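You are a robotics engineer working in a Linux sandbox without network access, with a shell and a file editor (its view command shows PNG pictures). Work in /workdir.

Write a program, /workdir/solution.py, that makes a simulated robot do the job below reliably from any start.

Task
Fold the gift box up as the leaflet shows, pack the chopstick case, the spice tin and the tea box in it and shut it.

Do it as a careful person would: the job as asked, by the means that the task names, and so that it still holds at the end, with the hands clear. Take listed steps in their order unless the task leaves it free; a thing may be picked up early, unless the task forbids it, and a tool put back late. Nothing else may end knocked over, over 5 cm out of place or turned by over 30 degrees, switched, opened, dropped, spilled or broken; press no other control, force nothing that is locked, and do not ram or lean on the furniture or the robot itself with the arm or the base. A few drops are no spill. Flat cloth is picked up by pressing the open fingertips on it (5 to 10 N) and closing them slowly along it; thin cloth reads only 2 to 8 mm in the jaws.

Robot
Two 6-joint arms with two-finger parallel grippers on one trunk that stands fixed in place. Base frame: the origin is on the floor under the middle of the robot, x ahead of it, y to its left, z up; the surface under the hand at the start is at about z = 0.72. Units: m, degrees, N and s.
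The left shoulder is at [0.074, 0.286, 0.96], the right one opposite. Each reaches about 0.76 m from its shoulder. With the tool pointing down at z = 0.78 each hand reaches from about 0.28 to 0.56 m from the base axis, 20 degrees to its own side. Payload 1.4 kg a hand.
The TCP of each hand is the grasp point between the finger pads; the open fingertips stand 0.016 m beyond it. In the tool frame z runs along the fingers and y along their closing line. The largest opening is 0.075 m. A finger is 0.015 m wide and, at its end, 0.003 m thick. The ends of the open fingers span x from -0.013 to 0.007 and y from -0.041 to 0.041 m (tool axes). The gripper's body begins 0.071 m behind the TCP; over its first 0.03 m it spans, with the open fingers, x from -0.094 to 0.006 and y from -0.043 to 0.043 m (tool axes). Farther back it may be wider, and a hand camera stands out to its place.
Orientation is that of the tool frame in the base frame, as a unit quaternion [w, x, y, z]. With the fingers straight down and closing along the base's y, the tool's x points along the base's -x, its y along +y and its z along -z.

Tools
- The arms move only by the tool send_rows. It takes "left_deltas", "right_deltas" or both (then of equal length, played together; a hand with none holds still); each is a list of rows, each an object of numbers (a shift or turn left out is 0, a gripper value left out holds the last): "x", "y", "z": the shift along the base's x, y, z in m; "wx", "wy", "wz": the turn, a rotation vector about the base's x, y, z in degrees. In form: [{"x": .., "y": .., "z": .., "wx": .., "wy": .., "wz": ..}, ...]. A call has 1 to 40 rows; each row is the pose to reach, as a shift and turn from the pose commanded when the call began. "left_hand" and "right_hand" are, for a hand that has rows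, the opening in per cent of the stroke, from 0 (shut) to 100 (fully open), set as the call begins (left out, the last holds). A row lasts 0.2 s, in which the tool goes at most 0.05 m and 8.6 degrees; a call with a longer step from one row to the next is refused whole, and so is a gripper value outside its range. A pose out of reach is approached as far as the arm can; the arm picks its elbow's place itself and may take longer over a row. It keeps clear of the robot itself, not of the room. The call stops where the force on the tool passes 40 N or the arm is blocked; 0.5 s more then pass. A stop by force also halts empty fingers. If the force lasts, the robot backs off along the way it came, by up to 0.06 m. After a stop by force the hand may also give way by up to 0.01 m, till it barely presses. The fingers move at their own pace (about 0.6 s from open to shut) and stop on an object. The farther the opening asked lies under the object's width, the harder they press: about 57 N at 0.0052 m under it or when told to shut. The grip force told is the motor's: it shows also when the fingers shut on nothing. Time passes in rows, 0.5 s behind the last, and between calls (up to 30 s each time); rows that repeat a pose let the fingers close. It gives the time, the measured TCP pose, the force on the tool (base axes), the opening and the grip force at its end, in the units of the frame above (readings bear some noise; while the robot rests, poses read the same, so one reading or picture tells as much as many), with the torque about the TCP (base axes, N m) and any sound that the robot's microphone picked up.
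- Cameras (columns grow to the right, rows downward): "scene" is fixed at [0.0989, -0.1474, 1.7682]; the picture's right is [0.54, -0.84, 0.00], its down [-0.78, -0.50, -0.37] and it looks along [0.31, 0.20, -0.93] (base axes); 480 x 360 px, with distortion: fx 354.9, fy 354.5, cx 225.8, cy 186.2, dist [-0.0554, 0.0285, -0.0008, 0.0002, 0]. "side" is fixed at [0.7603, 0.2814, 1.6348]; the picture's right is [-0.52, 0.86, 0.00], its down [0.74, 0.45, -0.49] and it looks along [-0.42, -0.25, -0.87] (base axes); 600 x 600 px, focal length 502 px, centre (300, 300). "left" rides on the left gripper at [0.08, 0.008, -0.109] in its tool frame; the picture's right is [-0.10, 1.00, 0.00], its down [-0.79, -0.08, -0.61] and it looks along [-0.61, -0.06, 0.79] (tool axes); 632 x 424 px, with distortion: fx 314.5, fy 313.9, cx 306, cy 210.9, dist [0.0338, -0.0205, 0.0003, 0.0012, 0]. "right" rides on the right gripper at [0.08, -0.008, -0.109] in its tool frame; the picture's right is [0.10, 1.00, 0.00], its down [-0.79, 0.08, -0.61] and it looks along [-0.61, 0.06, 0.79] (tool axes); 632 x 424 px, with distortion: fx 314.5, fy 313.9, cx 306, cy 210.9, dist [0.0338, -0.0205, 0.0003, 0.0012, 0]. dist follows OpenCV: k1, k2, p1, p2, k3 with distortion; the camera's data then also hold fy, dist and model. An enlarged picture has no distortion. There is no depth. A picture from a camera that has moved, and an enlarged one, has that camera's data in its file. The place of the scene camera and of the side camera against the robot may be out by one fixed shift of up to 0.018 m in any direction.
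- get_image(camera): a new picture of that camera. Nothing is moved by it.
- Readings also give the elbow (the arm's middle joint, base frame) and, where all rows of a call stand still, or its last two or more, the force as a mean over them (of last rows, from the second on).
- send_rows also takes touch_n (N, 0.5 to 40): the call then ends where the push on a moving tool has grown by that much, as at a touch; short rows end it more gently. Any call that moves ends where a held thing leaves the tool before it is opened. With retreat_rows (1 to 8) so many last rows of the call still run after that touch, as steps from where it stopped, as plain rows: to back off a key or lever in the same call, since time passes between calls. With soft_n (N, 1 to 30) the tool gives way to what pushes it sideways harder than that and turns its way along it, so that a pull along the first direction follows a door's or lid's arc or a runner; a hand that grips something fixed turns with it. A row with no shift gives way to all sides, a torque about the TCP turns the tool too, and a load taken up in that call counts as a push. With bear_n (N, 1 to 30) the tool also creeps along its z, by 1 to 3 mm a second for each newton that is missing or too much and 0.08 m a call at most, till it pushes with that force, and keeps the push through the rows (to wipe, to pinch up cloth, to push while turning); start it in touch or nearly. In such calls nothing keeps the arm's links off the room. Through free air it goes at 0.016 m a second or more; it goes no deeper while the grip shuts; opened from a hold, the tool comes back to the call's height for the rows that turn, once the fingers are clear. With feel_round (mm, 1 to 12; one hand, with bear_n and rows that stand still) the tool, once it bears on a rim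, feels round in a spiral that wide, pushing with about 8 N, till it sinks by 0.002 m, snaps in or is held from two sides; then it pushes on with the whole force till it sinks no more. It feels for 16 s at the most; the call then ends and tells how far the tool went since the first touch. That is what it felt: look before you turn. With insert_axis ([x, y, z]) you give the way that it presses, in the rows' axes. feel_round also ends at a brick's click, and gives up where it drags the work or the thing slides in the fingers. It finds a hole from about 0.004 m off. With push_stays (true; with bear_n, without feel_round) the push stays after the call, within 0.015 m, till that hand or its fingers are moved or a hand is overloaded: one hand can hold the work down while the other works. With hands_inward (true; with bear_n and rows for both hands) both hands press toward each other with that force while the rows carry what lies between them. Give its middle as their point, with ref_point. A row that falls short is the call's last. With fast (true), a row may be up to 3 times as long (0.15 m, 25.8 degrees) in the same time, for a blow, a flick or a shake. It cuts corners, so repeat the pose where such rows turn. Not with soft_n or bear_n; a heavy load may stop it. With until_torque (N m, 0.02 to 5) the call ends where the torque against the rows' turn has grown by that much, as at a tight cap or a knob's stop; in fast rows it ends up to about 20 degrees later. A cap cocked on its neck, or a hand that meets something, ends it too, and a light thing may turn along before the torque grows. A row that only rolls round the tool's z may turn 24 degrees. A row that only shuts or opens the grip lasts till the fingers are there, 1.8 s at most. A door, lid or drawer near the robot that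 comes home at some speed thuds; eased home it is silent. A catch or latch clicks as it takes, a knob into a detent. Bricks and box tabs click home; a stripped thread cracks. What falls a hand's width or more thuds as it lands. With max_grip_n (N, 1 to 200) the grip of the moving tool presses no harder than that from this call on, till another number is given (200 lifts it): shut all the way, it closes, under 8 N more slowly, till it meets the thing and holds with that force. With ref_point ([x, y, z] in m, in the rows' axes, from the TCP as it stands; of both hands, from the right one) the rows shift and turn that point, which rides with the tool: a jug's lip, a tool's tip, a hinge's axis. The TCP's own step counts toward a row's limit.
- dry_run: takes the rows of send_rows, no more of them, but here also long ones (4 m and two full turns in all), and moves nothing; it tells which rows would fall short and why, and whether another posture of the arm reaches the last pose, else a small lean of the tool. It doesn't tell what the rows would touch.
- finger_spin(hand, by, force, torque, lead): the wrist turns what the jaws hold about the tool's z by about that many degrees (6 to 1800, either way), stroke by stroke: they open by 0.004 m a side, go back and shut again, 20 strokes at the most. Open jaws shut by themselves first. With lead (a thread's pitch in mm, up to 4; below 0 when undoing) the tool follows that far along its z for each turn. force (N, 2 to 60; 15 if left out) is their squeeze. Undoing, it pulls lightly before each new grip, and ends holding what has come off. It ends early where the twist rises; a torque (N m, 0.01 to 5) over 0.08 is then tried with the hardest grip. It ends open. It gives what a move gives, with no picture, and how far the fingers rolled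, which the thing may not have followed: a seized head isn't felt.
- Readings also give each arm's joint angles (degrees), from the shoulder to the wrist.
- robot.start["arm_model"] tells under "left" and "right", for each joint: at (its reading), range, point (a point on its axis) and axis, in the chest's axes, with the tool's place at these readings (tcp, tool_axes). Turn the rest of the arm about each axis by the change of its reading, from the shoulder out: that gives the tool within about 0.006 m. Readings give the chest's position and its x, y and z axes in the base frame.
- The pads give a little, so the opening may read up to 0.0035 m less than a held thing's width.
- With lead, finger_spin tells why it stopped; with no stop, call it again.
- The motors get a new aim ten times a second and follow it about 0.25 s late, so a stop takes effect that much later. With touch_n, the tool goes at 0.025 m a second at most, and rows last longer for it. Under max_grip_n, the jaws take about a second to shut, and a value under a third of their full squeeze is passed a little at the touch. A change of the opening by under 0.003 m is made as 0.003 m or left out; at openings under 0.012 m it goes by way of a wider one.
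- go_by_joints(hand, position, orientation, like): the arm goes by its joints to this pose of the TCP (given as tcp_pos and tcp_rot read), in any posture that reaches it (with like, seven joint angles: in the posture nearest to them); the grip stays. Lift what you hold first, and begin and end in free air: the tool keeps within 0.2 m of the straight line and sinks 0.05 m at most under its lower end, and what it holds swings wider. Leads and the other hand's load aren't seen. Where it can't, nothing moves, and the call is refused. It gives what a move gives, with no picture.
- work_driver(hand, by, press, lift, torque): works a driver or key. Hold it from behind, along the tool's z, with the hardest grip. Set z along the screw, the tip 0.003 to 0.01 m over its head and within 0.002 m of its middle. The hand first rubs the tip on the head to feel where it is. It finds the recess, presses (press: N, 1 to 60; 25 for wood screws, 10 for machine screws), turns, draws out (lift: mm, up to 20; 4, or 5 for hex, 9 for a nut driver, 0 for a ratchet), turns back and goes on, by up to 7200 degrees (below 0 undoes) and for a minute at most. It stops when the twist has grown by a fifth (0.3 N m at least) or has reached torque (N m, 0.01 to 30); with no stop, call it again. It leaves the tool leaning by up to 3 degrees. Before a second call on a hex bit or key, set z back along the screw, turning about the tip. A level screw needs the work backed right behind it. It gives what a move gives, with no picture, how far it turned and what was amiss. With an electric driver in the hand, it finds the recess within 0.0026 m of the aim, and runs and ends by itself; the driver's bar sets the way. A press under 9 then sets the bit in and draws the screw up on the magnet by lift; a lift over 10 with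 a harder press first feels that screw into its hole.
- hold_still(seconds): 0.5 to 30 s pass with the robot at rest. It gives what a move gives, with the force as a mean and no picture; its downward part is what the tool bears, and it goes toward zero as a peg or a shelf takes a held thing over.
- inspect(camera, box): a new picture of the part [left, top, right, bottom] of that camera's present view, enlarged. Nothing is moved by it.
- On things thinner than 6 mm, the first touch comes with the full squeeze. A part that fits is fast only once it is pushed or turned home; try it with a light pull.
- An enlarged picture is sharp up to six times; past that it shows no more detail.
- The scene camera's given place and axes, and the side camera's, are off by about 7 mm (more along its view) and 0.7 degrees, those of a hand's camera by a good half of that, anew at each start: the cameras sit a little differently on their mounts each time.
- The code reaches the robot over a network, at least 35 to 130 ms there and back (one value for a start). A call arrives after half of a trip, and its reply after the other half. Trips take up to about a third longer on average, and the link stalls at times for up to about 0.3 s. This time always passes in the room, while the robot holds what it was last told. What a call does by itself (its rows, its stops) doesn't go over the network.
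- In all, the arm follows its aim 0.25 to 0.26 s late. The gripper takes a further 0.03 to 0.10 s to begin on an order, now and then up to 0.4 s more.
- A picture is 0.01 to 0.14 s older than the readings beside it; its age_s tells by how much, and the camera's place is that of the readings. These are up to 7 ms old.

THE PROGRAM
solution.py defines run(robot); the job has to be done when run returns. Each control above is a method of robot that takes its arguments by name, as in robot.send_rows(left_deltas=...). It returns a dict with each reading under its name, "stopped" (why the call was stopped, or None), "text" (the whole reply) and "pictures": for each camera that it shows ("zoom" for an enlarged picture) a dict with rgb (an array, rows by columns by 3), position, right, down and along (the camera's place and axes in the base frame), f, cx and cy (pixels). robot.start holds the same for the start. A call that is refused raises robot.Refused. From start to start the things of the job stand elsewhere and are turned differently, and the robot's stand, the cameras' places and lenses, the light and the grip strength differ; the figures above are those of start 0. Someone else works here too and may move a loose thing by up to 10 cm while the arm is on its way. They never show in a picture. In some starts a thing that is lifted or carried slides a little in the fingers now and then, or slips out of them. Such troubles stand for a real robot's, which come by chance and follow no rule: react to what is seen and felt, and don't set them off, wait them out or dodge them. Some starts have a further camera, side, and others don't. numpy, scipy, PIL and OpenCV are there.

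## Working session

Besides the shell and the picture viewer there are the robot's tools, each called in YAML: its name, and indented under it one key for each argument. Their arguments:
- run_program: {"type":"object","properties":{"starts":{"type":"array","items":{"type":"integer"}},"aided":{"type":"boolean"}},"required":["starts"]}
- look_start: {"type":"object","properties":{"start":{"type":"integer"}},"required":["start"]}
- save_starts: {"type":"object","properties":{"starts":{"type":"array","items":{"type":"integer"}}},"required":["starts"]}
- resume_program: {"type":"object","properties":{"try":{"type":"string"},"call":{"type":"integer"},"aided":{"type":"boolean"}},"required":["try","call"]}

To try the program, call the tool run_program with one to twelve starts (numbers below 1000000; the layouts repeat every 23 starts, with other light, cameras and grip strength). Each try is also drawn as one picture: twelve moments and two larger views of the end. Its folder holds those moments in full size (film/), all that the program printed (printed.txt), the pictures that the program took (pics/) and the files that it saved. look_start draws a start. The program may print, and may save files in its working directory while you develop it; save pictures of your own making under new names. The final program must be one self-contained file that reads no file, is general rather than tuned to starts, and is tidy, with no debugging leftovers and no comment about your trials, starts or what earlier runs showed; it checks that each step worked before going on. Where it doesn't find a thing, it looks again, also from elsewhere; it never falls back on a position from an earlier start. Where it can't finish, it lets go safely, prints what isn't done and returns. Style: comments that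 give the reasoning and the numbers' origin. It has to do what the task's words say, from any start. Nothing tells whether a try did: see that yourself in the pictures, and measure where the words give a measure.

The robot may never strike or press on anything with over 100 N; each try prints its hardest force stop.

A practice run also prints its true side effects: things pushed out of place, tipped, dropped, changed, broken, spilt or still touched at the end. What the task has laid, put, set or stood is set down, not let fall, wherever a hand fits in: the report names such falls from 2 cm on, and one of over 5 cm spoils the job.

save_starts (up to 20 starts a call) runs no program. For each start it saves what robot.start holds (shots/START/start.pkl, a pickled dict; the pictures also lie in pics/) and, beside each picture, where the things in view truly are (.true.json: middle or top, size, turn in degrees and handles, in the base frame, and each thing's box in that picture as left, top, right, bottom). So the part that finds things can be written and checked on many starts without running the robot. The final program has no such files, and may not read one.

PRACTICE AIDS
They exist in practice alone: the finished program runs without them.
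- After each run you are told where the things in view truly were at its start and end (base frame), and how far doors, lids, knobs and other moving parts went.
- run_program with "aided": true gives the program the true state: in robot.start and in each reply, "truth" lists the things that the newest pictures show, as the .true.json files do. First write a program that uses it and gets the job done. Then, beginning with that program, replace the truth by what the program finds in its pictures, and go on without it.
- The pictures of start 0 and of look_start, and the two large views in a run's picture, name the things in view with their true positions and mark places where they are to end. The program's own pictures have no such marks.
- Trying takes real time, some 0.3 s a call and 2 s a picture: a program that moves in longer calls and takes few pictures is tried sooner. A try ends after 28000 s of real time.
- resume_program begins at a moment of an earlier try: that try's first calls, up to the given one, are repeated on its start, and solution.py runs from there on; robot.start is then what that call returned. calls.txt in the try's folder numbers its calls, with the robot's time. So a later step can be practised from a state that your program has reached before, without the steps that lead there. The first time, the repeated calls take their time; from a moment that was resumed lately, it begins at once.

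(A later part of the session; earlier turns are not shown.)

```bash
cd /workdir && cat src/e_rig.py src/f_goods.py
```

```text
class Rig:
    """Both arms and the cameras, and what they know of the table."""

    def __init__(self, robot):
        self.robot, self.heard = robot, []
        self.arm = {s: Arm(robot.start, s) for s in SIDE}
        self.both = tuple(self.arm.values())
        self.box = Solid('gift box', PANELS, 1.6, 0.)
        self.items = {name: Item(name) for name in GOODS}
        self.scene, self.skew, self.wood = View(robot.start['pictures']['scene']), np.eye(4), {}
        self.bounds, self.doubts, self.locked, self.moving = None, (), set(), []

    @property
    def home(self):
        return mm(*np.mean([a.cal[6:8] for a in self.both], 0))

    @property
    def site(self):
        return vec(max(self.home[0] + .385, self.bounds[0] + .1), self.home[1], TABLE)

    def call(self, control, **arguments):
        try:
            reply = getattr(self.robot, control)(**arguments)
        except self.robot.Refused as refusal:
            raise Failed(str(refusal))
        self.heard += re.findall(r'\w+', ' '.join(re.findall(r'heard:(.*)', reply['text'])))
        if 'left_tcp_pos' in reply:
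            for a in self.both:
                a.read(reply)
        return reply

    def move(self, paths, speed=.18, spin=40, jaws={}, rest=1, squeeze=None):
        marks, self.moving = {}, list(paths)
        for a, path in paths.items():
            path = [m if isinstance(m, tuple) else (m,) for m in (path if isinstance(path, list) else [path])]
            marks[a] = [(a.wanted, a.force)] + [(T, np.concatenate([*load, np.zeros(6)])[:6]) for T, *load in path]
        steps = {a: [] for a in paths}
        for i in range(max(map(len, marks.values())) - 1):
            legs = {a: (m + m[-1:] * (i + 1))[i:i + 2] for a, m in marks.items()}
            longest = np.max([(*gap(A, B), norm(G - F)) for (A, F), (B, G) in legs.values()], 0)
            count = max(1, int(np.ceil(max(longest / (speed, spin, 25)) / .2)))
            for a, ((A, F), (B, G)) in legs.items():
                steps[a] += [(blend(A, B, t), F + t * (G - F)) for t in np.arange(1, count + 1) / count]
        rows, ends = {a: [] for a in paths}, {}
        for a in paths:
            q, way = a.goal, a.way
            stuck = q if a.force.any() else a.q - LASH * way
            for T, F in steps[a]:
                q, error = a.solve(T, q)
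                if error > 3e-3:
                    raise Failed(f'the {a.hand} hand cannot reach')
                going = abs(q - stuck) > .12
                way, stuck = np.where(going, np.sign(q - stuck), way), np.where(going, q, stuck)
                wrench = np.r_[F[:3], F[3:] + np.cross(T[:3, :3] @ TIP[:3, 3], F[:3])]
                lead = a.chain.jacobian(q)[1].T @ wrench / STIFF + way * (RUB + RUB_LOAD * abs(a.weight(q)) + LASH)
                rows[a].append(a.chain.links(q + SAG + lead)[0])
            rows[a] += rows[a][-1:] * rest
            ends[a] = q, way, F
        for a in paths:
            a.goal, a.way, a.force = ends[a]
        options = {a.hand + '_hand': float(np.clip(width / .075 * 100, 0, 100)) for a, width in jaws.items()}
        self.play(rows, dict(options, max_grip_n=squeeze) if squeeze else options)

    def play(self, rows, options):
        count = max(map(len, rows.values()))
        rows = {a: rows.get(a, [a.sent] * count) for a in self.both if a in rows or a.force.any()}
        queue = [[a.sent for a in rows]]
        for row in zip(*rows.values()):
            last = queue[-1]
            parts = int(np.max([np.divide(gap(A, B), (.049, 8.4)) for A, B in zip(last, row)])) + 1
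            queue += [[blend(A, B, (i + 1) / parts) for A, B in zip(last, row)] for i in range(parts)]
        batch = dict(zip(rows, zip(*queue[1:41])))
        keys = 'x', 'y', 'z', 'wx', 'wy', 'wz'
        reply = self.call('send_rows', **options, **{
            a.hand + '_deltas': [dict(zip(keys, np.r_[(T - a.sent)[:3, 3], rotv(T @ inv(a.sent))].tolist()))
                                 for T in poses] for a, poses in batch.items()})
        stopped, done = reply['stopped'], 40
        for a in self.both:
            a.sent = a.tcp if stopped else batch.get(a, [a.sent])[-1]
        if stopped and 'held thing left' in stopped and not any(a.load for a in rows):
            row = re.search(r'row (\d+)', stopped)
            done = int(row[1]) if row else done
        elif stopped or 'out of reach' in reply['text']:
            for a in self.both:
                a.sent, a.goal, a.force = a.tcp, a.q, np.zeros(6)
            raise Failed(stopped or 'a hand fell short')
        if queue[done + 1:]:
            self.play(dict(zip(rows, map(list, zip(*queue[done + 1:])))), options)

    def confirm(self, a, limit):
        """A fingertip that stays over so many mm from its aim has jammed on something, or slipped off it."""
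        if gap(a.tip, a.wanted)[0] > limit / 1e3:
            raise Failed(f'the {a.hand} hand is off its path')

    def set_jaws(self, a, width, squeeze=None, rest=2):
        self.move({a: (a.wanted, a.force)}, jaws={a: width}, squeeze=squeeze, rest=rest)

    def grip(self, a, squeeze):
        """Shut the jaws, and wait till they stand."""
        for _ in range(8):
            width = a.width
            self.set_jaws(a, 0, squeeze)
            if a.width > width - .0005:
                return

    def gauge(self, a, width, ignore=None):
        """A function of the joints: the arm's distance to the things, the table, the trunk and the other arm."""
        other = self.arm[-a.s]
        others, sizes = other.spheres(other.q, other.width)
        things = [t for t in (self.box, *self.items.values()) if t.T is not None and t.name != ignore]
        tree = cKDTree(np.vstack([t.cloud() for t in things] + [vec(0)]))
        trunk = apply(a.base, (0, 0, .855))

        def clearance(q):
            P, r = a.spheres(q, width)
            if a.load:
                ends = np.outer(np.linspace(-.5, .5, 5), vec(a.load.length - a.load.width))
                P, r = np.vstack([P, apply(a.tip_at(q) @ a.load.T, ends)]), np.r_[r, [.03] * 5]
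            to_trunk = norm(np.maximum(abs(P - trunk) - (.18, .42, .035), 0), axis=1)
            to_other = (norm(P[:, None] - others, axis=2) - sizes).min(1)
            return np.array([(tree.query(P)[0] - r).min(), (P[:, 2] - r).min() - TABLE,
                             (to_trunk - r).min() - .005, (to_other - r)[12:].min() - .02])
        return clearance

    def reach(self, a, goal, width=None):
        """Go to a pose round all obstacles: the shortest way through a random web of postures."""
        if a.room(goal) < 0:
            raise Failed(f'the {a.hand} hand cannot reach')
        clearance, other = self.gauge(a, max(a.width, width or 0)), self.arm[-a.s]
        nodes, random = [a.goal, a.solve(goal)[0]], np.random.default_rng(0)
        if clearance(nodes[1])[3] < .01 and not other.force.any() and gap(other.wanted, other.park)[0] > .02:
            self.reach(other, other.park)
            return self.reach(a, goal, width)
        ends = [(q, clearance(q) - .003) for q in nodes]

        def free(q):
            need = np.min([least + max(0, norm((q - end) * SWEEP) - 4) / 1e3 for end, least in ends], 0)
            return (clearance(q) >= np.minimum(need, .018)).all()

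        nodes += [a.solve(raised(T, up) @ pose(-back * UP))[0] for T in (a.wanted, goal)
                  for up, back in ((.04, 0), (.09, 0), (0, .05), (.05, .05))] + [a.solve(a.park)[0]]
        for i, j in random.integers(len(nodes), size=(60, 2)):
            q = nodes[i] + random.uniform() * (nodes[j] - nodes[i]) + random.normal(0, (14, 12, 12, 20, 20, 35))
            nodes.append(np.clip(q, *(a.chain.range + (4, -4)).T))
        heap, seen = [(0, 0, 0, [a.goal])], set()
        while heap:
            cost, i, _, path = heapq.heappop(heap)
            leg = np.linspace(nodes[i], path[-1], int(abs((nodes[i] - path[-1]) * SWEEP).max() / 2) + 1, False)
            if i in seen or not all(map(free, leg)):
                continue
            seen.add(i)
            path = path + [*leg[::3][::-1]]
            if i == 1:
                return self.move({a: [a.tip_at(q) for q in path[2:-1]] + [goal]}, .2,
                                 jaws={} if width is None else {a: width})
            for j in set(range(len(nodes))) - seen:
                heapq.heappush(heap, (cost + norm((nodes[j] - nodes[i]) * SWEEP) + 3, j, i, path))
        raise Failed(f'the {a.hand} hand finds no free way')

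    def park(self, *arms):
        for a in arms or self.both:
            if gap(a.wanted, a.park)[0] > .01:
                self.reach(a, a.park)

    def view(self, camera, reply):
        view = View(next(iter(reply['pictures'].values())))
        view.T = next((a.tip @ a.eye for a in self.both if a.hand == camera), self.skew @ view.T)
        if camera not in self.wood:
            self.wood[camera] = view.wood()
        view.balance(self.wood[camera])
        for a in self.both:
            view.hide(*a.spheres(a.q, a.width))
        return view

    def look(self, camera):
        return self.view(camera, self.call('get_image', camera=camera))

    def zoom(self, thing, margin):
        """The scene camera's enlarged picture of a thing and so much around it."""
        points = np.vstack([thing.cloud() + margin * vec(*cos_sin(angle)) for angle in range(0, 360, 45)])
        pixels = self.scene.project(apply(inv(self.skew), points))
        low = np.clip(pixels.min(0), 0, self.scene.size - 60)
        box = np.r_[low, np.clip(pixels.max(0), low + 60, self.scene.size)]
        return self.view('scene', self.call('inspect', camera='scene', box=box.astype(int).tolist()))

    def watch(self, a, point, lean=.3):
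        """A hand camera's picture from 0.32 m, with the point 18 degrees off the tool's axis: above the fingers."""
        out = unit(a.outward(point))
        for slope in lean, .5, .8, 1.2:
            R = axes(slope * out - UP, -out)
            T = pose(point - R @ (vec(-.1, 0, .3) + a.mount[:3, 3]), R)
            if a.room(T) > 8 and self.gauge(a, 0)(a.solve(T)[0])[:3].min() > .02:
                self.reach(a, T, 0)
                break
        return self.look(a.hand)

    def find_blank(self):
        self.move({a: a.park for a in self.both})
        view = self.look('scene')
        self.bounds = table_bounds(view)
        box = search([view], self.box.posed(pose((.45, 0, TABLE))), (.25, .35), range(0, 360, 5), .005)[0]
        view = self.zoom(box, .03)
        given = inv(self.skew) @ view.T
        box = fit([view], box, (20, 12, 6, 4, 3, 3), camera=(.012,) * 3 + (.7,) * 3)
        if box.share < .4:
            raise Failed('the flat box is not in view')
        self.box, self.skew = box, view.T @ inv(given)

    def sight(self, a):
        view, wide = self.look(a.hand), len(a.sights) < 2
        if wide:
            view.T = self.box.T @ inv(search([view], self.box, (.08, .08), range(-12, 13, 3))[0].T) @ view.T
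        box = fit([view], self.box, (40, 30) * wide + (25, 15, 8, 4, 3, 3), (0,) * 6, camera=(.05,) * 3 + (15,) * 3)
        log('sight', box.points, box.share)
        if box.points > 70 and box.share > .5:
            doubt = np.linalg.inv(box.information) + np.diag([.0004] * 3 + [.12] * 3) ** 2
            a.sights.append((a.q + FLEX * a.weight(a.q) - LASH * a.way, view.T,
                             np.linalg.cholesky(np.linalg.inv(doubt)).T))
            a.calibrate()

    def calibrate(self, a):
        random = np.random.default_rng(0)
        for _ in range(4):
            before, middle = self.box.T, apply(self.box.T, mm(0, 50))
            a.sights, poses, clearance = [], [], self.gauge(a, 0)
            while len(poses) < 40:
                c, s = cos_sin(random.uniform(-40, 140))
                R = axes((random.uniform(-.4, .9), a.s * random.uniform(-.3, 1.1), -1), (-c, -a.s * s, 0))
                gaze = R @ (-.4, 0, .9)
                eye = middle + vec(*random.uniform(-.06, .06, 2)) - gaze * random.uniform(.22, .3)
                T = pose(eye - R @ a.mount[:3, 3], R)
                if gaze[2] < -.6 and T[1, 3] * a.s < .1 and T[0, 3] < .5 and a.room(T) > 12:
                    q = a.solve(T)[0]
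                    poses += [(T, q)] * bool(clearance(q).min() > .05)
            tour = [min(poses, key=lambda p: abs(p[1] - a.q).sum())]
            while len(tour) < 8:
                tour.append(max(poses, key=lambda p: min(norm(p[1] - q) for _, q in tour)))
            while tour:
                tour.sort(key=lambda p: -abs(p[1] - a.q).max())
                T = tour.pop()[0]
                if a.room(T) > 4:
                    self.reach(a, T, 0)
                    self.sight(a)
            self.reach(a, a.park)
            self.locate()
            moved, turned = gap(before, self.box.T)
            log('cal', a.hand, a.cal, a.calibrate(), moved * 1e3, turned)
            if moved < .002 and turned < 1 and (a.calibrate() < 8).sum() >= 6:
                return
            a.cal = a.GUESS.copy()
        raise Failed(f'the {a.hand} arm could not be calibrated')

    def fitted(self, hinges, views):
        walls = () if self.locked else ('front wall', 'back wall')
        swaying = [name for name in (*walls, 'lid', 'tuck flap') if self.box.angle[name]]
        return fit(views, self.box, (24, 16, 10, 6, 4, 3), hinges=dict.fromkeys((*swaying, *hinges), 5))

    def locate(self, hinges=(), views=()):
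        """Find the box again, and the angles of these hinges and of the big panels that are free to sway."""
        box = self.fitted(hinges, views or [self.zoom(self.box, .04)])
        if box.share < .45 or box.points < 40:
            raise Failed('the box is not where and as it should be')
        self.box = box

    def resolve(self, views):
        """Settle the doubts. Each gives hinges that have been worked on, and the angles that they may have now."""
        self.box = self.fitted((), views)
        for ranges in self.doubts:
            self.box = scan(views, self.box, ranges)
        self.locate([name for ranges in self.doubts for name in ranges], views)
        self.doubts = ()

    def study(self):
        """Look for the box with the hands out of the way: where it was, else around that and from both hands."""
        self.park()
        if not self.doubts:
            with contextlib.suppress(Failed):
                return self.locate()
        views = [self.zoom(self.box, .14)]
        for a in self.both:
            guess = search(views, self.box, (.13, .13), range(-48, 49, 4))[0]
            views.append(self.watch(a, guess.cloud().mean(0)))
            self.park(a)
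        self.box = search(views, self.box, (.13, .13), range(-48, 49, 4))[0]
        self.resolve(views[1:] + [self.zoom(self.box, .04)])

    def measure(self, a, point, lean=.3):
        """Settle the doubts with a look at a point of the box from one hand and from the scene camera."""
        self.park(self.arm[-a.s])
        self.resolve([self.watch(a, apply(self.box.T, mm(*point)), lean), self.zoom(self.box, .04)])

    def recheck(self):
        """The box may have been moved while a hand was on its way to it."""
        before = self.box.T
        self.locate()
        if np.greater(gap(before, self.box.T), (.008, 3)).any():
            raise Failed('the box has been moved')


class Packer(Rig):
    """Finds and carries the three items."""
    PLACES = {'spice tin': ((-31, 2, 20), 90), 'tea box': ((31, 2, 20), 90), 'chopstick case': ((0, 10, 37), 0)}
    LEAN = {'spice tin': 30, 'tea box': 30, 'chopstick case': 0}

    def spot(self, item, views, half):
        shape = item.posed(angles=dict.fromkeys(item.panels, -150)) if self.in_box(item) else item
        guess, score = search(views, shape, (half, half), range(-90, 90, 6), .002)
        seen = fit(views, guess, (12, 8, 4, 3), screen=self.box)
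        log('#%d spot' % self.calls, item.name, score, seen.points, seen.share, item_error(self, seen))
        if score + seen.share > .45 and seen.share > .25 and seen.points > 12:
            self.items[item.name] = item.posed(seen.T)
            return True
        return False

    def find(self, name, hands=()):
        item = self.items[name]
        if item.T is not None and self.spot(item, [self.zoom(item, .05)] + [self.look(a.hand) for a in hands], .05):
            return self.items[name]
        self.park()
        places = [(None, None)] + [(a, vec(.4, -a.s * y, TABLE)) for y in (0, .35) for a in self.both]
        for a, place in places:
            view = self.watch(a, place) if a else self.look('scene')
            self.park()
            guess = search([view], item.posed(pose((.5, 0, TABLE + item.height))), (.35, .62), range(0, 180, 10))[0]
            if self.spot(guess, [view if a else self.zoom(guess, .05)], .04):
                return self.items[name]
        raise Failed(f'the {name} is not to be seen')

    def can_hold(self, a, item, T):
        return (min(a.room(T), a.room(raised(T, .05))) > 4
                and self.gauge(a, item.width + .028, item.name)(a.solve(T)[0])[[0, 2]].min() > -.002)

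    def grasps(self, item, leans):
        for lean in leans:
            options = [(a, pose((.004 - item.height) * UP, axes(-UP, vec(way)) @ rotm((0, -lean, 0))) @ pose(mm(2)))
                       for a in self.both for way in (1, -1)]
            options.sort(key=lambda o: 300 * norm(o[0].outward(item.T[:3, 3])) - o[0].room(item.T @ o[1]))
            yield from ((a, grasp) for a, grasp in options if self.can_hold(a, item, item.T @ grasp))

    def take(self, a, item, grasp):
        self.reach(a, raised(item.T @ grasp, .045), item.width + .028)
        seen = self.find(item.name, [a])
        if np.greater(gap(item.T, seen.T), (.02, 10)).any():
            raise Failed(f'the {item.name} has been moved')
        T = seen.T @ pose(vec((inv(seen.T) @ item.T)[0, 3])) @ grasp
        self.reach(a, raised(T, .025))
        self.move({a: T}, .05)
        self.grip(a, 12)
        log('width', a.width * 1e3)
        if abs(a.width - item.width) > .006:
            raise Failed(f'the {item.name} was not caught')
        a.load, a.source = item.posed(inv(grasp)), T
        self.items[item.name] = Item(item.name)
        self.move({a: raised(T, .025)}, .08)
        say(self, 'taken')

    def slide(self, a):
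        views, before = [self.look(a.hand)], a.load.T
        held = a.load.posed(a.tip @ before, dict.fromkeys(a.load.panels, -150))
        seen = fit(views, search(views, held, (.024, .024), [0], .002)[0], (12, 8, 4), (.01, .002, .004, 0, 6, 2))
        offset = np.clip((inv(held.T) @ seen.T)[0, 3], -.015, .015)
        log('slide', seen.points, seen.share, (inv(held.T) @ seen.T)[:3, 3] * 1e3, rotv(inv(held.T) @ seen.T))
        a.load = a.load.posed(before @ pose(vec(offset * (seen.share > .4))))
        return before @ inv(a.load.T)

    def put(self, a, T, height):
        self.reach(a, raised(T, height))
        if a.width < a.load.width - .006:
            raise Failed(f'the {a.load.name} has slipped out')
        T = T @ self.slide(a)
        say(self, 'over')
        self.move({a: [raised(T, height), raised(T, .008)]}, .07, rest=0)
        self.move({a: raised(T, -.001)}, .02, rest=2)
        item, a.load = a.load.posed(T @ a.load.T), None
        self.set_jaws(a, item.width + .008, rest=3)
        say(self, 'put')
        self.move({a: raised(T, height + .01)}, .07)
        self.items[item.name] = item

    def pull(self, item, goal):
        p = item.T[:3, 3]
        a = min(self.both, key=lambda a: norm(a.outward(p)))
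        out, way = unit(a.outward(p)), unit(goal - p)
        options = [pose(p, axes(lean * out - UP, -out)) for lean in (.1, .4, .6, .8, 1)]
        T = next((T for T in options if a.room(raised(T, .03)) > 4), options[-1])
        self.reach(a, raised(T, .025), 0)
        if norm(self.find(item.name, [a]).T[:3, 3] - p) < .008:
            shift, force = pose(way * min(norm(goal - p), .15)), 3 * way - 5 * UP
            self.move({a: [T, (T, -5 * UP)]}, .03)
            self.move({a: [(T, force), (shift @ T, force), shift @ T, raised(shift @ T, .04)]}, .06)
            self.items[item.name] = item.posed(shift @ item.T)
            say(self, 'pulled')
        self.park(a)

    def in_way(self, item, spare=0):
        points = item.cloud()
        near = (abs(points[:, 1] - self.site[1]) < .335) & (points[:, 0] < self.site[0] + .13)
        if self.box.angle['back wall'] > 45:
            return near.any()
        track = np.linspace(apply(self.box.T, mm(0, 45)), self.site, 8)
        return near.any() or norm(points[:, None] - track, axis=2).min() < .255 + spare

    def set_aside(self, item):
        others = cKDTree(np.vstack([t.cloud() for t in (self.box, *self.items.values())
                                    if t.T is not None and t.name != item.name]))
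        (near, right, left), spots = self.bounds, []
        for x, y, yaw in itertools.product(np.arange(.36, .55, .03), (-.45, -.37, .37, .45), (0, 180)):
            spot = item.posed(pose(self.home + (x, y, TABLE + item.height), rotm(yaw * UP)))
            points = spot.cloud()
            margin = min(points[:, 0].min() - near, points[:, 1].min() - right, left - points[:, 1].max())
            if margin > .015 and not self.in_way(spot, .01) and others.query(points)[0].min() > .025:
                spots.append(spot)
        spots.sort(key=lambda spot: np.dot(gap(spot.T, item.T), (1, .001)))
        if not spots:
            raise Failed(f'there is no room for the {item.name}')
        for a, grasp in self.grasps(item, (15, 30, 0, -20)):
            for spot in spots:
                if self.can_hold(a, item, spot.T @ grasp) and any(self.grasps(spot, [self.LEAN[item.name]])):
                    self.take(a, item, grasp)
                    self.put(a, spot.T @ grasp, .025)
                    return self.park(a)
        self.pull(item, spots[0].T[:3, 3])

    def clear(self):
        for _ in range(8):
            blocking = [item for item in map(self.find, GOODS) if self.in_way(item)]
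            if not blocking:
                return
            self.set_aside(max(blocking, key=lambda item: abs(item.T[1, 3])))
        raise Failed('the items are still in the way')

    def in_box(self, item):
        return len(self.locked) == 2 and (abs(apply(inv(self.box.T), item.T[:3, 3])) < mm(80, 50, 60)).all()

    def pack(self, name):
        for _ in range(4):
            item = self.find(name)
            if self.in_box(item):
                return
            a, grasp = next(self.grasps(item, [self.LEAN[name]]), (None, None))
            if a:
                break
            self.set_aside(item)
        else:
            raise Failed(f'the {name} cannot be grasped')
        self.take(a, item, grasp)
        self.locate()
        middle, yaw = self.PLACES[name]
        way = np.sign(grasp[0, 0])
        place = pose(mm(*middle), rotm(-way * yaw * UP))
        if not yaw:
            place = turn(mm(0, -4, 20), vec(1), 15) @ place @ turn(vec(0), UP, 180 * (way != a.s))
        self.put(a, self.box.T @ place @ grasp, .098 - place[2, 3])
        self.park(a)
        self.locate()
        self.items[name] = item.posed(self.box.T @ pose(mm(*middle), rotm(yaw * UP)))
        if not self.in_box(self.find(name)):
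            raise Failed(f'the {name} does not lie inside the box')
        log('packed', apply(inv(self.box.T), self.items[name].T[:3, 3]) * 1e3)
```

```bash
cd /workdir && cat src/a_geometry.py src/b_shapes.py src/c_vision.py; cat src/mk; cat src/dbg.py
```

```text
import contextlib
import copy
import heapq
import itertools
import re

import cv2
import numpy as np
from scipy import ndimage
from scipy.optimize import least_squares
from scipy.spatial import ConvexHull, cKDTree
from scipy.spatial.transform import Rotation

rad, deg, norm = np.radians, np.degrees, np.linalg.norm
UP = np.array([0, 0, 1.])
TABLE = .72


class Failed(Exception):
    """A step did not work."""


def vec(*v):
    return np.array(v + (0,) * (3 - len(v)), float)


def mm(*v):
    return vec(*v) / 1e3


def unit(v):
    return np.asarray(v, float) / (norm(v, axis=-1, keepdims=True) + 1e-12)


def cos_sin(degrees):
    return np.cos(rad(degrees)), np.sin(rad(degrees))


def rotm(degrees):
    return cv2.Rodrigues(rad(np.asarray(degrees, float)))[0]


def rotv(R):
    return deg(Rotation.from_matrix(R[:3, :3]).as_rotvec())


def axes(z, x):
    """The rotation with this z axis whose x axis comes nearest to x."""
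    z = unit(z)
    x = unit(x - z * np.dot(x, z))
    return np.column_stack([x, np.cross(z, x), z])


def pose(p, R=np.eye(3)):
    T = np.eye(4)
    T[:3, :3], T[:3, 3] = R, p
    return T


def turn(point, axis, degrees):
    R = rotm(np.multiply(axis, degrees))
    return pose(point - R @ point, R)


def inv(T):
    return pose(-T[:3, :3].T @ T[:3, 3], T[:3, :3].T)


def apply(T, p):
    return np.asarray(p, float) @ T[:3, :3].T + T[:3, 3]


def blend(A, B, t):
    return pose(A[:3, 3] + t * (B - A)[:3, 3], rotm(t * rotv(B @ inv(A))) @ A[:3, :3])


def gap(A, B):
    """Distance and angle between two poses."""
    return norm((A - B)[:3, 3]), norm(rotv(A @ inv(B)))


def raised(T, height):
    return pose(height * UP) @ T


def mirrored(half):
    return half + [(-x, y) for x, y in half[::-1] if x]


SIDE = {-1: 'left', 1: 'right'}
END = {-1: 'front', 1: 'back'}
PANELS = {
    'base': (None, (0, 0), mirrored([(90.7, -56), (90.7, 56)])),
    'front wall': ('base', (0, -1), mirrored([(0, -107), (5, -108.2), (9, -111.7), (11, -117.6), (88.4, -117.6),
                                              (88.4, -56)])),
    'back wall': ('base', (0, 1), mirrored([(88.4, 56), (88.4, 117.9)])),
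    'lid': ('back wall', (0, 1), mirrored([(82.6, 117.9), (82.6, 227.6)])),
    'tuck flap': ('lid', (0, 1), mirrored([(78.6, 227.6), (78.6, 261), (76.9, 269.3), (72.2, 276.4), (65, 281.1),
                                           (56.6, 282.8)]))}
PANELS.update({
    f'{side} {name}': (parent, (s, 0), [(s * x, y) for x, y in outline][::s])
    for s, side in SIDE.items() for name, parent, outline in (
        ('front ear', 'front wall',
         [(88.4, -115.8), (116, -114), (140, -100.3), (140, -63), (137, -58.7), (88.4, -58.5)]),
        ('back ear', 'back wall', [(88.4, 58.5), (137, 58.7), (140, 63), (140, 100.3), (116, 114), (88.4, 115.8)]),
        ('outer wall', 'base', [(90.7, -56.3), (152.7, -56.6), (152.7, 56.6), (90.7, 56.3)]),
        ('wall top', f'{side} outer wall', [(152.7, -53.7), (157.6, -53.7), (157.6, 53.7), (152.7, 53.7)]),
        ('inner wall', f'{side} wall top', [(157.6, -53.7), (218, -50.5), (218, 50.5), (157.6, 53.7)]),
        ('lid wing', 'lid', [(82.6, 119.5), (95, 122.3), (102.8, 126.4), (109.6, 131.5), (117.5, 139.4),
                             (124.6, 148.3), (131, 157), (136, 166), (136, 203), (82.6, 222)]))})
GOODS = {'chopstick case': (130, 28, 17), 'spice tin': (70, 44, 18), 'tea box': (80, 46, 18)}


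class Solid:
    """Flat panels joined by hinges. T is its pose, None until it has been seen."""

    def __init__(self, name, panels, thick, angle):
        self.name, self.panels, self.thick = name, panels, thick / 1e3
        self.T, self.angle = None, dict.fromkeys(panels, angle)
        outlines = [np.array(outline) / 1e3 for _, _, outline in panels.values()]
        self.corners = [np.c_[outline, [self.thick / 2] * len(outline)] for outline in outlines]
        self.hulls = [ConvexHull(outline).equations for outline in outlines]
        rim, skin = [], []
        for k, corners in enumerate(self.corners):
            for a, b in zip(corners, np.roll(corners, -1, 0)):
                n = int(norm(b - a) / .004)
                rim += [(k, a + (b - a) * (i + .5) / n, np.cross(unit(b - a), UP)) for i in range(n)]
            xs, ys, zs = [np.linspace(c.min(), c.max(), int(np.ptp(c) / .01) + 2) for c in corners.T]
            skin += [(k, (x, y, zs[0])) for x in xs for y in ys]
        self.rim, self.skin = ([np.array(column) for column in zip(*rows)] for rows in (rim, skin))
        beyond = self.rim[1] + .0005 * self.rim[2]
        self.cut = ~np.any([self.within(hull, beyond) for hull in self.hulls], 0)

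    @staticmethod
    def within(hull, points):
        return (points[:, :2] @ hull[:, :2].T + hull[:, 2]).max(1) < 0

    def posed(self, T=None, angles={}):
        other = copy.copy(self)
        other.T, other.angle = self.T if T is None else T, {**self.angle, **angles}
        return other

    def frames(self):
        """For each panel, the pose that takes it from the flat pattern to its place."""
        frames = {}
        for name, (parent, out, outline) in self.panels.items():
            hinge = mm(*out) * min(np.dot(outline, out)) + self.thick / 2 * UP
            frames[name] = frames.get(parent, self.T) @ turn(hinge, (out[1], -out[0], 0), self.angle[name])
        return frames

    def place(self, panels, points):
        F = np.array(list(self.frames().values()))[panels]
        return np.einsum('nij,nj->ni', F[:, :3, :3], points) + F[:, :3, 3]

    def cloud(self):
        return self.place(*self.skin)

    def hit(self, eye, rays):
        """How far along each ray the first panel is met."""
        first = np.full(len(rays), np.inf)
        for F, hull in zip(self.frames().values(), self.hulls):
            start, way = apply(inv(F), eye), rays @ F[:3, :3]
            t = (self.thick / 2 - start[2]) / (way[:, 2] + 1e-12)
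            first = np.where((t > 0) & (t < first) & self.within(hull, start + t[:, None] * way), t, first)
        return first


class Item(Solid):
    """A block: a top face with four sides folded down from it. T lies in the middle of the top."""

    def __init__(self, name):
        x, y, h = np.multiply(GOODS[name], (.5, .5, 1))
        panels = {'top': (None, (0, 0), mirrored([(x, -y), (x, y)]))}
        for s in (-1, 1):
            panels['end', s] = ('top', (s, 0), s * np.array([(x, -y), (x + h, -y), (x + h, y), (x, y)]))
            panels['flank', s] = ('top', (0, s), s * np.array(mirrored([(x, y), (x, y + h)])))
        super().__init__(name, panels, 0, -90)
        self.length, self.width, self.height = mm(*GOODS[name])


class View:
    """A picture and the pose T of its camera (x right, y down, z along)."""

    def __init__(self, picture):
        self.rgb = cv2.GaussianBlur(picture['rgb'].astype('f4'), (0, 0), .8)
        self.size = np.array(self.rgb.shape[1::-1])
        self.T = pose(picture['position'], axes(picture['along'], picture['right']))
        self.f = np.array([picture['f'], picture.get('fy', picture['f'])])
        self.centre = np.array([picture['cx'], picture['cy']]) - .5
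        self.dist = np.asarray(picture.get('dist', np.zeros(5)), float)
        self.clear = np.ones(self.rgb.shape[:2], 'f4')

    def project(self, points, T=None):
        X = apply(inv(self.T if T is None else T), points)
        x, y = (X[..., i] / np.maximum(X[..., 2], 1e-3) for i in (0, 1))
        r = np.minimum(x * x + y * y, 2)
        k1, k2, p1, p2, _ = self.dist
        k, xy = 1 + k1 * r + k2 * r * r, np.clip(2 * x * y, -2, 2)
        return self.centre + self.f * np.stack([x * k + p1 * xy + p2 * (r + 2 * np.minimum(x * x, 2)),
                                                y * k + p2 * xy + p1 * (r + 2 * np.minimum(y * y, 2))], -1)

    def rays(self, pixels):
        flat = cv2.undistortPoints(((pixels - self.centre) / self.f).reshape(-1, 1, 2), np.eye(3), self.dist)
        return unit(np.c_[flat[:, 0], np.ones(len(flat))]) @ self.T[:3, :3].T

    @staticmethod
    def at(image, pixels):
        return ndimage.map_coordinates(image, [pixels[..., 1], pixels[..., 0]], order=1, output='f4')

    def wood(self):
        """The table's colour in this camera."""
        pixels = self.project(table_grid(vec(.55, 0, TABLE), (.25, .45), .01))
        colours = np.stack([self.at(self.rgb[..., i], pixels) for i in range(3)], -1)
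        colours = colours[colours[..., 0] > 1.6 * colours[..., 2] + 5]
        if len(colours) < 50:
            raise Failed('the table is not in view')
        return np.median(colours, 0)

    def balance(self, wood):
        r, g, b = cv2.split((self.rgb * (1, .67, .37) / wood).astype('f4'))
        self.warmth = (r - b) / (r + b + .05)
        self.tint = (g - .476 * r - .524 * b) / (r + g + b + .15)
        self.red = r - .5 * b

    def hide(self, centres, radii):
        """Mark what the arms' spheres cover."""
        ring = np.transpose(cos_sin(np.arange(0, 360, 30)))
        for centre, radius in zip(centres, radii):
            if apply(inv(self.T), centre)[2] > radius + .015:
                across = axes(centre - self.T[:3, 3], self.T[:3, 0])[:, :2]
                outline = self.project(centre + radius * ring @ across.T)
                cv2.fillPoly(self.clear, [np.clip(outline, -9999, 9999).astype('i4')], 0)

    def colour(self, thing):
        """From 1, where a pixel has this thing's colour, to -1, where it surely has not."""
        if thing.name == 'gift box':
            return np.interp(self.warmth, (-.15, .02, .15, .3), (1, 0, 0, -1))
        if thing.name == 'chopstick case':
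            level = np.where(self.warmth > .1, np.interp(self.tint, (-.09, -.02), (1, -1)), -1)
        else:
            own = (-1, -.3, -.3, 1) if thing.name == 'spice tin' else (1, 1, 1, -.3)
            level = np.minimum(np.interp(self.tint + .1 * np.maximum(self.warmth - .6, 0), (.01, .045), (-1, 1)),
                               np.interp(self.warmth, (.1, .15, .415, .425), own))
        stroke = 2 * round(.0025 * self.f[0] / norm((self.T - thing.T)[:3, 3])) + 1
        return cv2.morphologyEx(level, cv2.MORPH_CLOSE, np.ones((stroke, stroke)))

    def find_edges(self, thing, pixels, normals, outline, reach):
        """Along each normal: how many pixels off the thing's colour ends, and whether it does."""
        steps = np.arange(-reach - 3, reach + 3.1, .5)
        lines = pixels[:, None] + steps[:, None] * normals[:, None]
        if isinstance(thing, Item):
            level = -self.at(self.colour(thing), lines)
            valid = (level[:, :-12] < .2) & (level[:, 12:] > .5)
        else:
            level, warmth = self.at(self.red, lines), self.at(self.warmth, lines)
            inner, outer = warmth[:, :-12], warmth[:, 12:]
            valid = (inner < 0) & np.where(outline[:, None], outer > .15, warmth[:, 8:-4] > inner + .05)
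        slope, steps = level[:, 7:-5] - level[:, 5:-7], steps[6:-6]
        peak = slope >= ndimage.maximum_filter1d(slope, 3, mode='constant', cval=np.inf)
        score = slope * (valid & peak) * (1 - .5 * (steps / reach) ** 2)
        best = np.clip(score.argmax(1), 1, len(steps) - 2)
        a, b, c = (slope[np.arange(len(best)), best + i] for i in (-1, 0, 1))
        return steps[best] + np.clip((a - c) / np.minimum(a - 2 * b + c, -1e-9), -2, 2) / 4, score.max(1) > .006

    def edges(self, thing, screen=None):
        """The edge points of thing that should show: panel, place in the pattern, pixel, normal, on outline."""
        (panels, points, outward), eye = thing.rim, self.T[:3, 3]
        P = thing.place(panels, points)
        out, face = ((thing.place(panels, points + d) - P) for d in (outward, UP))
        facing, front = ((unit(eye - P) * d).sum(1) for d in (out, face))
        pixels = self.project(P)
        normals = unit(self.project(P + 1e-3 * np.cross(face, out)) - pixels)[:, ::-1] * (-1, 1) * np.sign(front)[:, None]
        inner = P - .0015 * out - eye
        seen = (thing.hit(eye, inner) > 1 - 1e-6) & (self.at(self.clear, pixels) > .99) & (abs(front) > .05)
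        if screen:
            seen &= screen.hit(eye, P + .003 * (out + UP) - eye) > 1
        outline = np.isinf(thing.hit(eye, self.rays(pixels + 1.5 * normals))) & np.isinf(
            thing.hit(eye, self.rays(pixels + (3 + .002 * self.f[0] / norm(inner, axis=1))[:, None] * normals)))
        use = seen & (outline | thing.cut & (facing > .3) & (thing.thick > 0))
        points = points + np.outer(np.sign(front) * ~(outline & (facing > 0)), thing.thick / 2 * UP)
        panels, points = panels[use], points[use]
        return panels, points, self.project(thing.place(panels, points)), normals[use], outline[use]


def table_grid(centre, half, step):
    x, y = (np.arange(-round(h / step), round(h / step) + 1) * step for h in half)
    return centre + np.stack(np.meshgrid(x, y, 0, indexing='ij'), -1)[:, :, 0]


def search(views, thing, half, yaws, step=.003):
    """Slide and turn thing over the table to where its outline covers most of its colour."""
    centre = thing.T[:3, 3]
    faces = [apply(F, corners) for F, corners in zip(thing.frames().values(), thing.corners)]
    size = round(1.2 * norm(np.vstack(faces) - centre, axis=1).max() / step) + 4
    grid = table_grid(centre, np.add(half, size * step), step)
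    maps = [view.at(view.colour(thing) * view.clear, view.project(grid)) for view in views]
    best = -np.inf, None
    for yaw in yaws:
        spin, total = turn(centre, UP, yaw), 0
        for view, seen in zip(views, maps):
            eye, shadow = view.T[:3, 3], np.zeros((2 * size + 1,) * 2, 'f4')
            for face in faces:
                rays = apply(spin, face) - eye
                cast = eye - centre + rays * (centre[2] - eye[2]) / np.minimum(rays[:, 2:], -.01)
                cv2.fillPoly(shadow, [np.round(cast[:, 1::-1] / step + size).astype('i4')], 1)
            total = total + cv2.matchTemplate(seen, shadow, cv2.TM_CCORR) / shadow.sum()
        i, j = np.unravel_index(total.argmax(), total.shape)
        if total[i, j] > best[0]:
            best = total[i, j], pose(grid[i + size, j + size] - centre) @ spin @ thing.T
    return thing.posed(best[1]), best[0]


def scan(views, box, ranges):
    """The box with those of the guessed hinge angles that the pictures bear out best: edge points that show,
    less 0.4 for each that should, plus the card (less the wood) that the model covers, in 5 mm cells."""
    cards = [view.colour(box) * view.clear / (.005 * view.f[0] / norm((view.T - box.T)[:3, 3])) ** 2 for view in views]

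    def agreement(other):
        total = 0
        for view, card in zip(views, cards):
            _, _, pixels, normals, outline = view.edges(other)
            offset, found = view.find_edges(other, pixels, normals, outline, 4)
            shadow = np.zeros_like(view.clear)
            for F, corners in zip(other.frames().values(), other.corners):
                cv2.fillPoly(shadow, [view.project(apply(F, corners)).round().astype('i4')], 1)
            total += found @ (1 - (offset / 6) ** 2) - .4 * outline.sum() + (shadow * card).sum()
        return total
    guesses = (dict(zip(ranges, angles)) for angles in itertools.product(*ranges.values()))
    return max(box, *(box.posed(angles=angles) for angles in guesses), key=agreement)


def fit(views, thing, reaches, loose=(.02, .02, 0, 0, 0, 10), hinges={}, camera=(0,) * 6, screen=None):
    """Pull the model's edges onto those in the pictures. Gives the model, the share of its outline found,
    and the information matrix."""
    spread = np.r_[camera, loose, list(hinges.values())]
    free, mounts = np.flatnonzero(spread), [view.T for view in views]

    def model(x):
        d = np.zeros(len(spread))
        d[free] = x * spread[free]
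        angles = {name: thing.angle[name] + change for name, change in zip(hinges, d[12:])}
        return thing.posed(thing.T @ pose(d[6:9], rotm(d[9:12])), angles), pose(d[:3], rotm(d[3:6]))

    x = np.zeros(len(free))
    for reach in reaches:
        now, nudge = model(x)
        trials = [model(x + 1e-3 * e) for e in np.eye(len(x))]
        rows = []
        for view, mount in zip(views, mounts):
            view.T = mount @ nudge
            panels, points, pixels, normals, outline = view.edges(now, screen)
            J = np.stack([((view.project(other.place(panels, points), mount @ shift) - pixels) * normals).sum(1)
                          for other, shift in trials], 1) * 1e3
            rows.append((J, outline, *view.find_edges(now, pixels, normals, outline, reach)))
        J, outline, offset, found = map(np.concatenate, zip(*rows))
        change, noise = 0 * x, max(reach / 4, .7)
        for _ in range(8):
            weight = found / noise ** 2 / (1 + ((offset - J @ change) / noise) ** 2) ** (1 if reach > 12 else 2)
            information = J.T @ (J * weight[:, None])
            change = np.linalg.solve(information + 10 * np.eye(len(x)), J.T @ (weight * offset) - 10 * x)
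        x = x + change
    now, nudge = model(x)
    for view, mount in zip(views, mounts):
        view.T = mount @ nudge
    good = found & (abs(offset - J @ change) < 2)
    now.points, now.share = good.sum(), good[outline].sum() / max(outline.sum(), 1)
    now.information = information / np.outer(spread[free], spread[free])
    return now


def table_bounds(view):
    """Least x, least y and greatest y of the table top, which is brighter than the floor around it."""
    grid = table_grid(vec(.4, 0, TABLE), (.32, .85), .004)
    pixels = view.project(grid)
    light = np.log(np.maximum(view.at(view.red, pixels), 0) + .05)
    usable = view.at(view.clear, pixels) > .99
    wood = usable & (view.at(view.warmth, pixels) > .3)
    x, y = grid[:, 0, 0], grid[0, :, 1]
    bounds = []
    for axis, way, allowed, band in ((0, 3, x < .42, abs(y) < .4), (1, 3, y < -.3, x > .36), (1, -3, y > .3, x > .36)):
        valid = np.roll(wood, -way, axis) & np.roll(usable, way, axis)
        drop = valid & (np.roll(light, -way, axis) - np.roll(light, way, axis) > .25)
        count, hits = (np.compress(band, m, 1 - axis).sum(1 - axis) for m in (valid, drop))
        share = ndimage.uniform_filter1d(hits / (count + 10), 5) * allowed
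        places = (x, y)[axis]
        seen = places[count > 10]
        bounds.append(places[share.argmax()] if share.max() > .5 else seen.min() if way > 0 else seen.max())
    return bounds


#!/usr/bin/env python3
# mk [RUN_startN/cp_name] [last step] : writes x.py and builds.  env SHOW=a,b AID=1
import sys,os
A=lambda f,*x:'; '.join('g.%s(%s)'%(f,repr(v) if v else '') if os.environ.get('ONCE') else 'g.attempt(g.%s%s)'%(f,', %r'%v if v else '') for v in x or [0])
S=[('cal',A('survey')),('edges',A('edges')),('walls',A('walls')),('ears',A('ears',-1,1)),('side',A('side',1)),('sides',A('side',-1)),('pack',A('pack','spice tin','tea box','chopstick case')),('wings',A('wing',1,-1)),('tuck',A('tuck')),('shut',A('shut'))]
specs=[x.split('/') for x in sys.argv[1:] if '/' in x]; last=([x for x in sys.argv[1:] if '/' not in x] or ['shut'])[0]; specs=[(x+[last])[:3] for x in specs]
L=['SHOW = %r'%os.environ.get('SHOW','').split(','),'STEPS = %r'%S,'@guarded','def run(robot):','    g, first, last = '+('resume(robot, %r)'%specs if specs else 'fresh(robot), None, %r'%last),'    N = [None] + [n for n, _ in STEPS]','    for n, c in STEPS[N.index(first):N.index(last)]: exec(c); checkpoint(g, n)']
open('/workdir/src/x.py','w').write(os.environ.get('PRE','')+'\n'+'\n'.join(L)+'\n'); os.system('/workdir/src/b')
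import builtins, os, sys, pickle, time
np.set_printoptions(precision=1, suppress=True, linewidth=200)
def log(*a):
    s = ' '.join('%.2f' % x if isinstance(x, (float, np.floating)) else str(x) for x in a)
    with open('out.txt', 'a') as f: builtins.print(' '.join(s.split()).replace('[ ', '['), file=f)
print = log
Rig.calls = 0; Rig.align = None; Rig.true = {}; Rig.clock = 0
def truth(r):
    return {t['name'].replace('gift box ', ''): t for t in r.get('truth') or []}
def short(n):
    return ''.join(w[0] for w in n.split()) if ' ' in n else n
def true_box(T):
    b = T['gift box']; yaw = rad(b['yaw'])
    ref = {'front wall': (0, -.056), 'back wall': (0, .056), 'left outer wall': (-.0907, 0), 'right outer wall': (.0907, 0)}
    P = np.array([(0, 0)] + [ref[n] for n in ref if n in T]); Q = np.array([b['centre'][:2]] + [T[n]['pivot'][:2] for n in ref if n in T])
    p = (P - P.mean(0)) @ [1, 1j]; q = (Q - Q.mean(0)) @ [1, 1j]
    R = rotm([0, 0, deg(np.angle((q * p.conj()).sum() + .004 * np.exp(1j * yaw)))])
    return pose([*(Q - P @ R[:2, :2].T).mean(0), 0.72], R)
def angles(T):
    s = ' '.join('%s=%.0f' % (short(n), t['now']) for n, t in sorted(T.items()) if abs(t.get('now', 0)) > 1.5 and not (abs(t['now'] - 90) < 2.5 and n.split()[-1] in ('ear', 'top', 'wall')))
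    b = T.get('gift box')
    return s + (' | box %d %d %d' % (b['centre'][0] * 1e3, b['centre'][1] * 1e3, b['yaw']) + (' tilt %d' % b['tilt'] if b['tilt'] else '') if b else '')
def wrap(cls, name):
    def deco(f):
        inner = getattr(cls, name); setattr(cls, name, lambda g, *a, **k: f(g, inner, *a, **k))
    return deco
@wrap(Rig, 'call')
def _(g, inner, control, **k):
    Rig.last = g; r = inner(g, control, **k); g.calls += 1; g.clock = r.get('time_s', g.clock)
    if r.get('pictures'): g.true = truth(r)
    else:
        for a in g.both: a.felt = r.get(a.hand + '_ft_force', (0, 0, 0))
        extra = [l[:150] for l in r['text'].split('\n') if not l.startswith(('time_s', 'left_', 'right_', 'chest', 'left joints allow', 'right joints allow', 'stops so far'))]
        if extra: log('!%d' % g.calls, *extra)
        if r['stopped'] and 'force' in r['stopped'] and g.box.T is not None: say(g, 'STOP', cam='side', size=.5, at=(0, -.03, .08))
    return r
@wrap(Rig, 'view')
def _(g, inner, camera, r):
    v = inner(g, camera, r); f = sys._getframe(3)
    if camera == 'scene': g.seen = g.true
    e = dict(tag=f.f_code.co_name, cam=camera, n=g.calls, pic=next(iter(r['pictures'].values())), T=v.T, wood=g.wood[camera], spheres=[a.spheres(a.q, a.width) for a in g.both], tips=[a.tip for a in g.both],
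             truth=g.true, align=g.align, box=(g.box.T, dict(g.box.angle)), items={n: i.T for n, i in g.items.items()})
    with open('log%02d.pkl' % (g.calls // 50), 'ab') as f: pickle.dump(e, f)
    return v
def miss(g, T, truly, period=360):
    E = inv(g.align @ truly) @ T; return np.r_[E[:2, 3] * 1e3, (rotv(E)[2] + period / 2) % period - period / 2]
@wrap(Rig, 'locate')
def _(g, inner, hinges=(), hands=(), **k):
    g.box.__dict__.setdefault('points', 0); g.box.__dict__.setdefault('share', 0)
    try: return inner(g, hinges, hands, **k)
    finally:
        b = g.box; T = g.seen
        if g.align is None and 'gift box' in T: g.align = b.T @ inv(true_box(T))
        log('#%d locate' % g.calls, b.points, b.share, 'err', miss(g, b.T, true_box(T)) if 'gift box' in T else np.r_[b.T[:2, 3] * 1e3, rotv(b.T)[2]].round(), *['%s %.0f' % (short(n), b.angle[n]) + ('/%.0f' % T[n]['now'] if n in T else '') for n in PANELS if n in hinges or n in T and abs(T[n]['now'] - b.angle[n]) > (5 if b.angle[n] else 12)])
def say(g, tag, size=.42, cam='scene', at=(0, .03, .04)):
    s = ''; B = g.box.T
    for a in g.both:
        if gap(a.wanted, a.park)[0] > .02: s += ' %s %s e%s' % (a.hand[0].upper(), (apply(inv(B), a.tip[:3, 3]) * 1e3).round().astype(int), (B[:3, :3].T @ (a.tip - a.wanted)[:3, 3] * 1e3).round().astype(int)) + (' w%.0f' % (a.width * 1e3)) * int(a.width > .001) + (' f%s q%s' % ((B[:3, :3].T @ a.felt).round().astype(int), a.q.round().astype(int)) if 'force' in SHOW else '')
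    if size and (tag == 'STOP' or sys._getframe(1).f_code.co_name in SHOW):
        v = g.scene if cam == 'scene' or g.side_view is None else g.side_view; p = apply(B, at); u = v.project(p); h = v.f[0] * size / norm(p - v.T[:3, 3]) / 2 * v.size / v.size[1]
        r = g.call('inspect', camera='scene' if v is g.scene else 'side', box=np.r_[np.maximum(u - h, 0), np.minimum(u + h, v.size)].astype(int).tolist()); s += ' | ' + angles(g.true)
        with open('log%02d.pkl' % (g.calls // 50), 'ab') as f: pickle.dump(dict(tag=tag, n=g.calls, pic=r['pictures']['zoom']), f)
    log('#%d' % g.calls, tag, s)
SHOW = ()
def pack(o):
    if isinstance(o, Solid): return ('Solid', o.name, o.T, o.angle)
    if isinstance(o, (Arm, Chain, View)): return ('obj', type(o).__name__, pack(o.__dict__))
    return {k: pack(v) for k, v in o.items() if k not in ('robot', 'both', 'moving')} if isinstance(o, dict) else o
def unpack(o):
    if isinstance(o, tuple) and o and isinstance(o[0], str):
        if o[0] == 'Solid':
            s = (Item(o[1]) if o[1] in GOODS else Solid(o[1], PANELS, 1.6, 0.)).posed(*o[2:]); s.points = 0; s.share = 0.; return s
        if o[0] == 'obj':
            c = globals()[o[1]]; x = c.__new__(c); x.__dict__.update(unpack(o[2])); return x
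    return {k: unpack(v) for k, v in o.items()} if isinstance(o, dict) else o
def checkpoint(g, name):
    pickle.dump(pack(g.__dict__), open('cp_%s.pkl' % name, 'wb')); log('CHECKPOINT', name, g.calls, 't=%.0f' % g.clock, time.strftime('%H:%M:%S'))
def restore(robot, path):
    g = Job.__new__(Job); g.__dict__.update(unpack(pickle.load(open('/workdir/runs/' + path, 'rb')))); g.robot = robot; g.moving = []; g.__dict__.setdefault('doubts', ()); 'locked' in g.__dict__ or g.__dict__.update(heard=[], locked={s for s in SIDE if g.box.angle[SIDE[s] + ' inner wall'] > 80}); g.both = tuple(g.arm.values()); return g
def fresh(robot):
    g = Job(robot); p = robot.start['pictures'].get('side'); g.side_view = p and View(p); return g
def guarded(f):
    def run(robot):
        try: f(robot)
        except Exception:
            import traceback; log([(f.name, f.lineno) for f in traceback.extract_tb(sys.exc_info()[2])][1:], repr(sys.exc_info()[1]))
        with contextlib.suppress(Exception): 'stay' in SHOW or Rig.last.withdraw()
    return run

def item_error(g, it):
    t = g.seen.get(it.name)
    return miss(g, it.T, pose(t['centre'], rotm(t['yaw'] * UP)), 180).round() if t and g.align is not None else (it.T[:2, 3] * 1e3).round()
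def closeup(g, a, tag, half=40):
    v = View(g.robot.start['pictures'][a.hand]) if False else None
    p = apply(inv(a.eye), (0, 0, 0)); u = np.array([310, 211]) + 314 * p[:2] / p[2]
    r = g.call('inspect', camera=a.hand, box=np.r_[u - (1.5 * half, half), u + (1.5 * half, half)].astype(int).tolist())
    with open('log%02d.pkl' % (g.calls // 50), 'ab') as f: pickle.dump(dict(tag=tag, n=g.calls, pic=r['pictures']['zoom']), f)
    say(g, tag + ' ' + angles(g.true) + ' f%s' % (g.box.T[:3, :3].T @ a.felt).round(), 0)
def resume(robot, specs):
    import glob
    r = robot.start if 'left_joint angles' in robot.start else robot.hold_still(seconds=.5); q = np.r_[r['left_joint angles'], r['right_joint angles']]
    G = [(restore(robot, p[14:]), name, last) for run, name, last in specs for p in glob.glob('/workdir/runs/%s/cp_%s.pkl' % (run + '_start*' * ('_' not in run), name))]
    g, name, last = min(G, key=lambda o: norm(np.r_[o[0].arm[-1].q, o[0].arm[1].q] - np.delete(q, (2, 9))) + abs(o[0].clock - r['time_s']) / 10); g.calls += r is not robot.start; return g, name, last
```

```bash
cd /workdir && ls runs | tail -20 && R=094 src/l | tail -30 && cat dev/sheet.py | head -40 && python3 dev/sheet.py 094_start19 3 600 prod,gripped,clamped
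```

```text
087_start11
088_start1
088_start11
088_start13
088_start18
088_start19
088_start20
088_start21
088_start22
088_start23
088_start31
088_start39
088_start6
089_start39
090_start22
091_start19
092_start31
093_start22
094_start19
095_start31
== 094_start19
#244 locate 245 0.94 err [0.4 0.5 0.2] lfe 94/78
#251 prod L [-87 8 1] e[1 -3 -2] w25 R [116 88 99] e[0 1 -1] | bw=56 lbe=84 lfe=78 lid=-9 rlw=-2 | box 411 0 -91
#255 gripped L [-88 11 7] e[1 0 -1] R [116 89 99] e[0 1 -1] | bw=57 lbe=86 lfe=86 lid=-9 rlw=-2 | box 410 -2 -91
#257 clamped L [-87 11 7] e[2 0 0] R [164 106 100] e[4 1 0] | bw=57 lbe=87 lfe=87 rlw=-2 | box 410 -2 -92
#258 locate 168 0.46 err [-0.1 3. -0.3] bw 87/57 lfe 94/87
#264 under L [-90 5 4] e[0 -3 -3] R [190 -2 62] e[2 2 -1] w43
#265 up L [-90 6 5] e[1 -2 -2] R [107 -2 73] e[2 1 0] w43
#266 open L [-90 6 5] e[1 -2 -2] R [77 -5 60] e[-3 -2 1] w43
#272 in R [63 6 50] e[-17 9 11] w35
[('run', 1581), ('<module>', 1), ('side', 1365), ('confirm', 628)] Failed('the right hand is off its path')
import sys,pickle,glob,numpy as np,cv2
from PIL import Image
# sheet.py run [cols width] [filter: call numbers a-b, or tags]
def load(run):
    L=[]
    for p in sorted(glob.glob(sorted(glob.glob(f'/workdir/runs/{run}') or glob.glob(f'/workdir/runs/{run}*'))[-1]+'/log*.pkl')):
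        f=open(p,'rb')
        while f.peek(1):L.append(pickle.load(f))
    return L
if __name__=='__main__':
    L=load(sys.argv[1]);cols=int(sys.argv[2]);W=int(sys.argv[3]);F=sys.argv[4:]
    def ok(l):
        for f in F:
            if f.replace('-','').isdigit():
                a=f.split('-')
                if int(a[0])<=l['n']<=int(a[-1]):return True
            elif l['tag'].startswith(f):return True
        return not F
    ims=[];L=[l for l in L if ok(l)];H=int(W*max(l['pic']['rgb'].shape[0]/l['pic']['rgb'].shape[1] for l in L))
    for l in L:
        im=l['pic']['rgb'];im=cv2.resize(im,(W,int(W*im.shape[0]/im.shape[1])),interpolation=cv2.INTER_AREA);im=(255*(im/255)**.7).astype('u1')
        o=np.zeros((H,W,3),'u1');o[:len(im)]=im[:H];cv2.putText(o,'%d %s'%(l['n'],l['tag']),(3,16),0,.55,(255,255,0),2);ims.append(o)
    ims+=[0*ims[0]]*(-len(ims)%cols)
    Image.fromarray(np.vstack([np.hstack(ims[i:i+cols]) for i in range(0,len(ims),cols)])).save('/workdir/dev/t.png')Traceback (most recent call last):
  File "/workdir/dev/sheet.py", line 19, in <module>
    ims=[];L=[l for l in L if ok(l)];H=int(W*max(l['pic']['rgb'].shape[0]/l['pic']['rgb'].shape[1] for l in L))
                                             ~~~^^^^^^^^^^^^^^^^^^^^^^^^^^^^^^^^^^^^^^^^^^^^^^^^^^^^^^^^^^^^^^
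ValueError: max() iterable argument is empty
```

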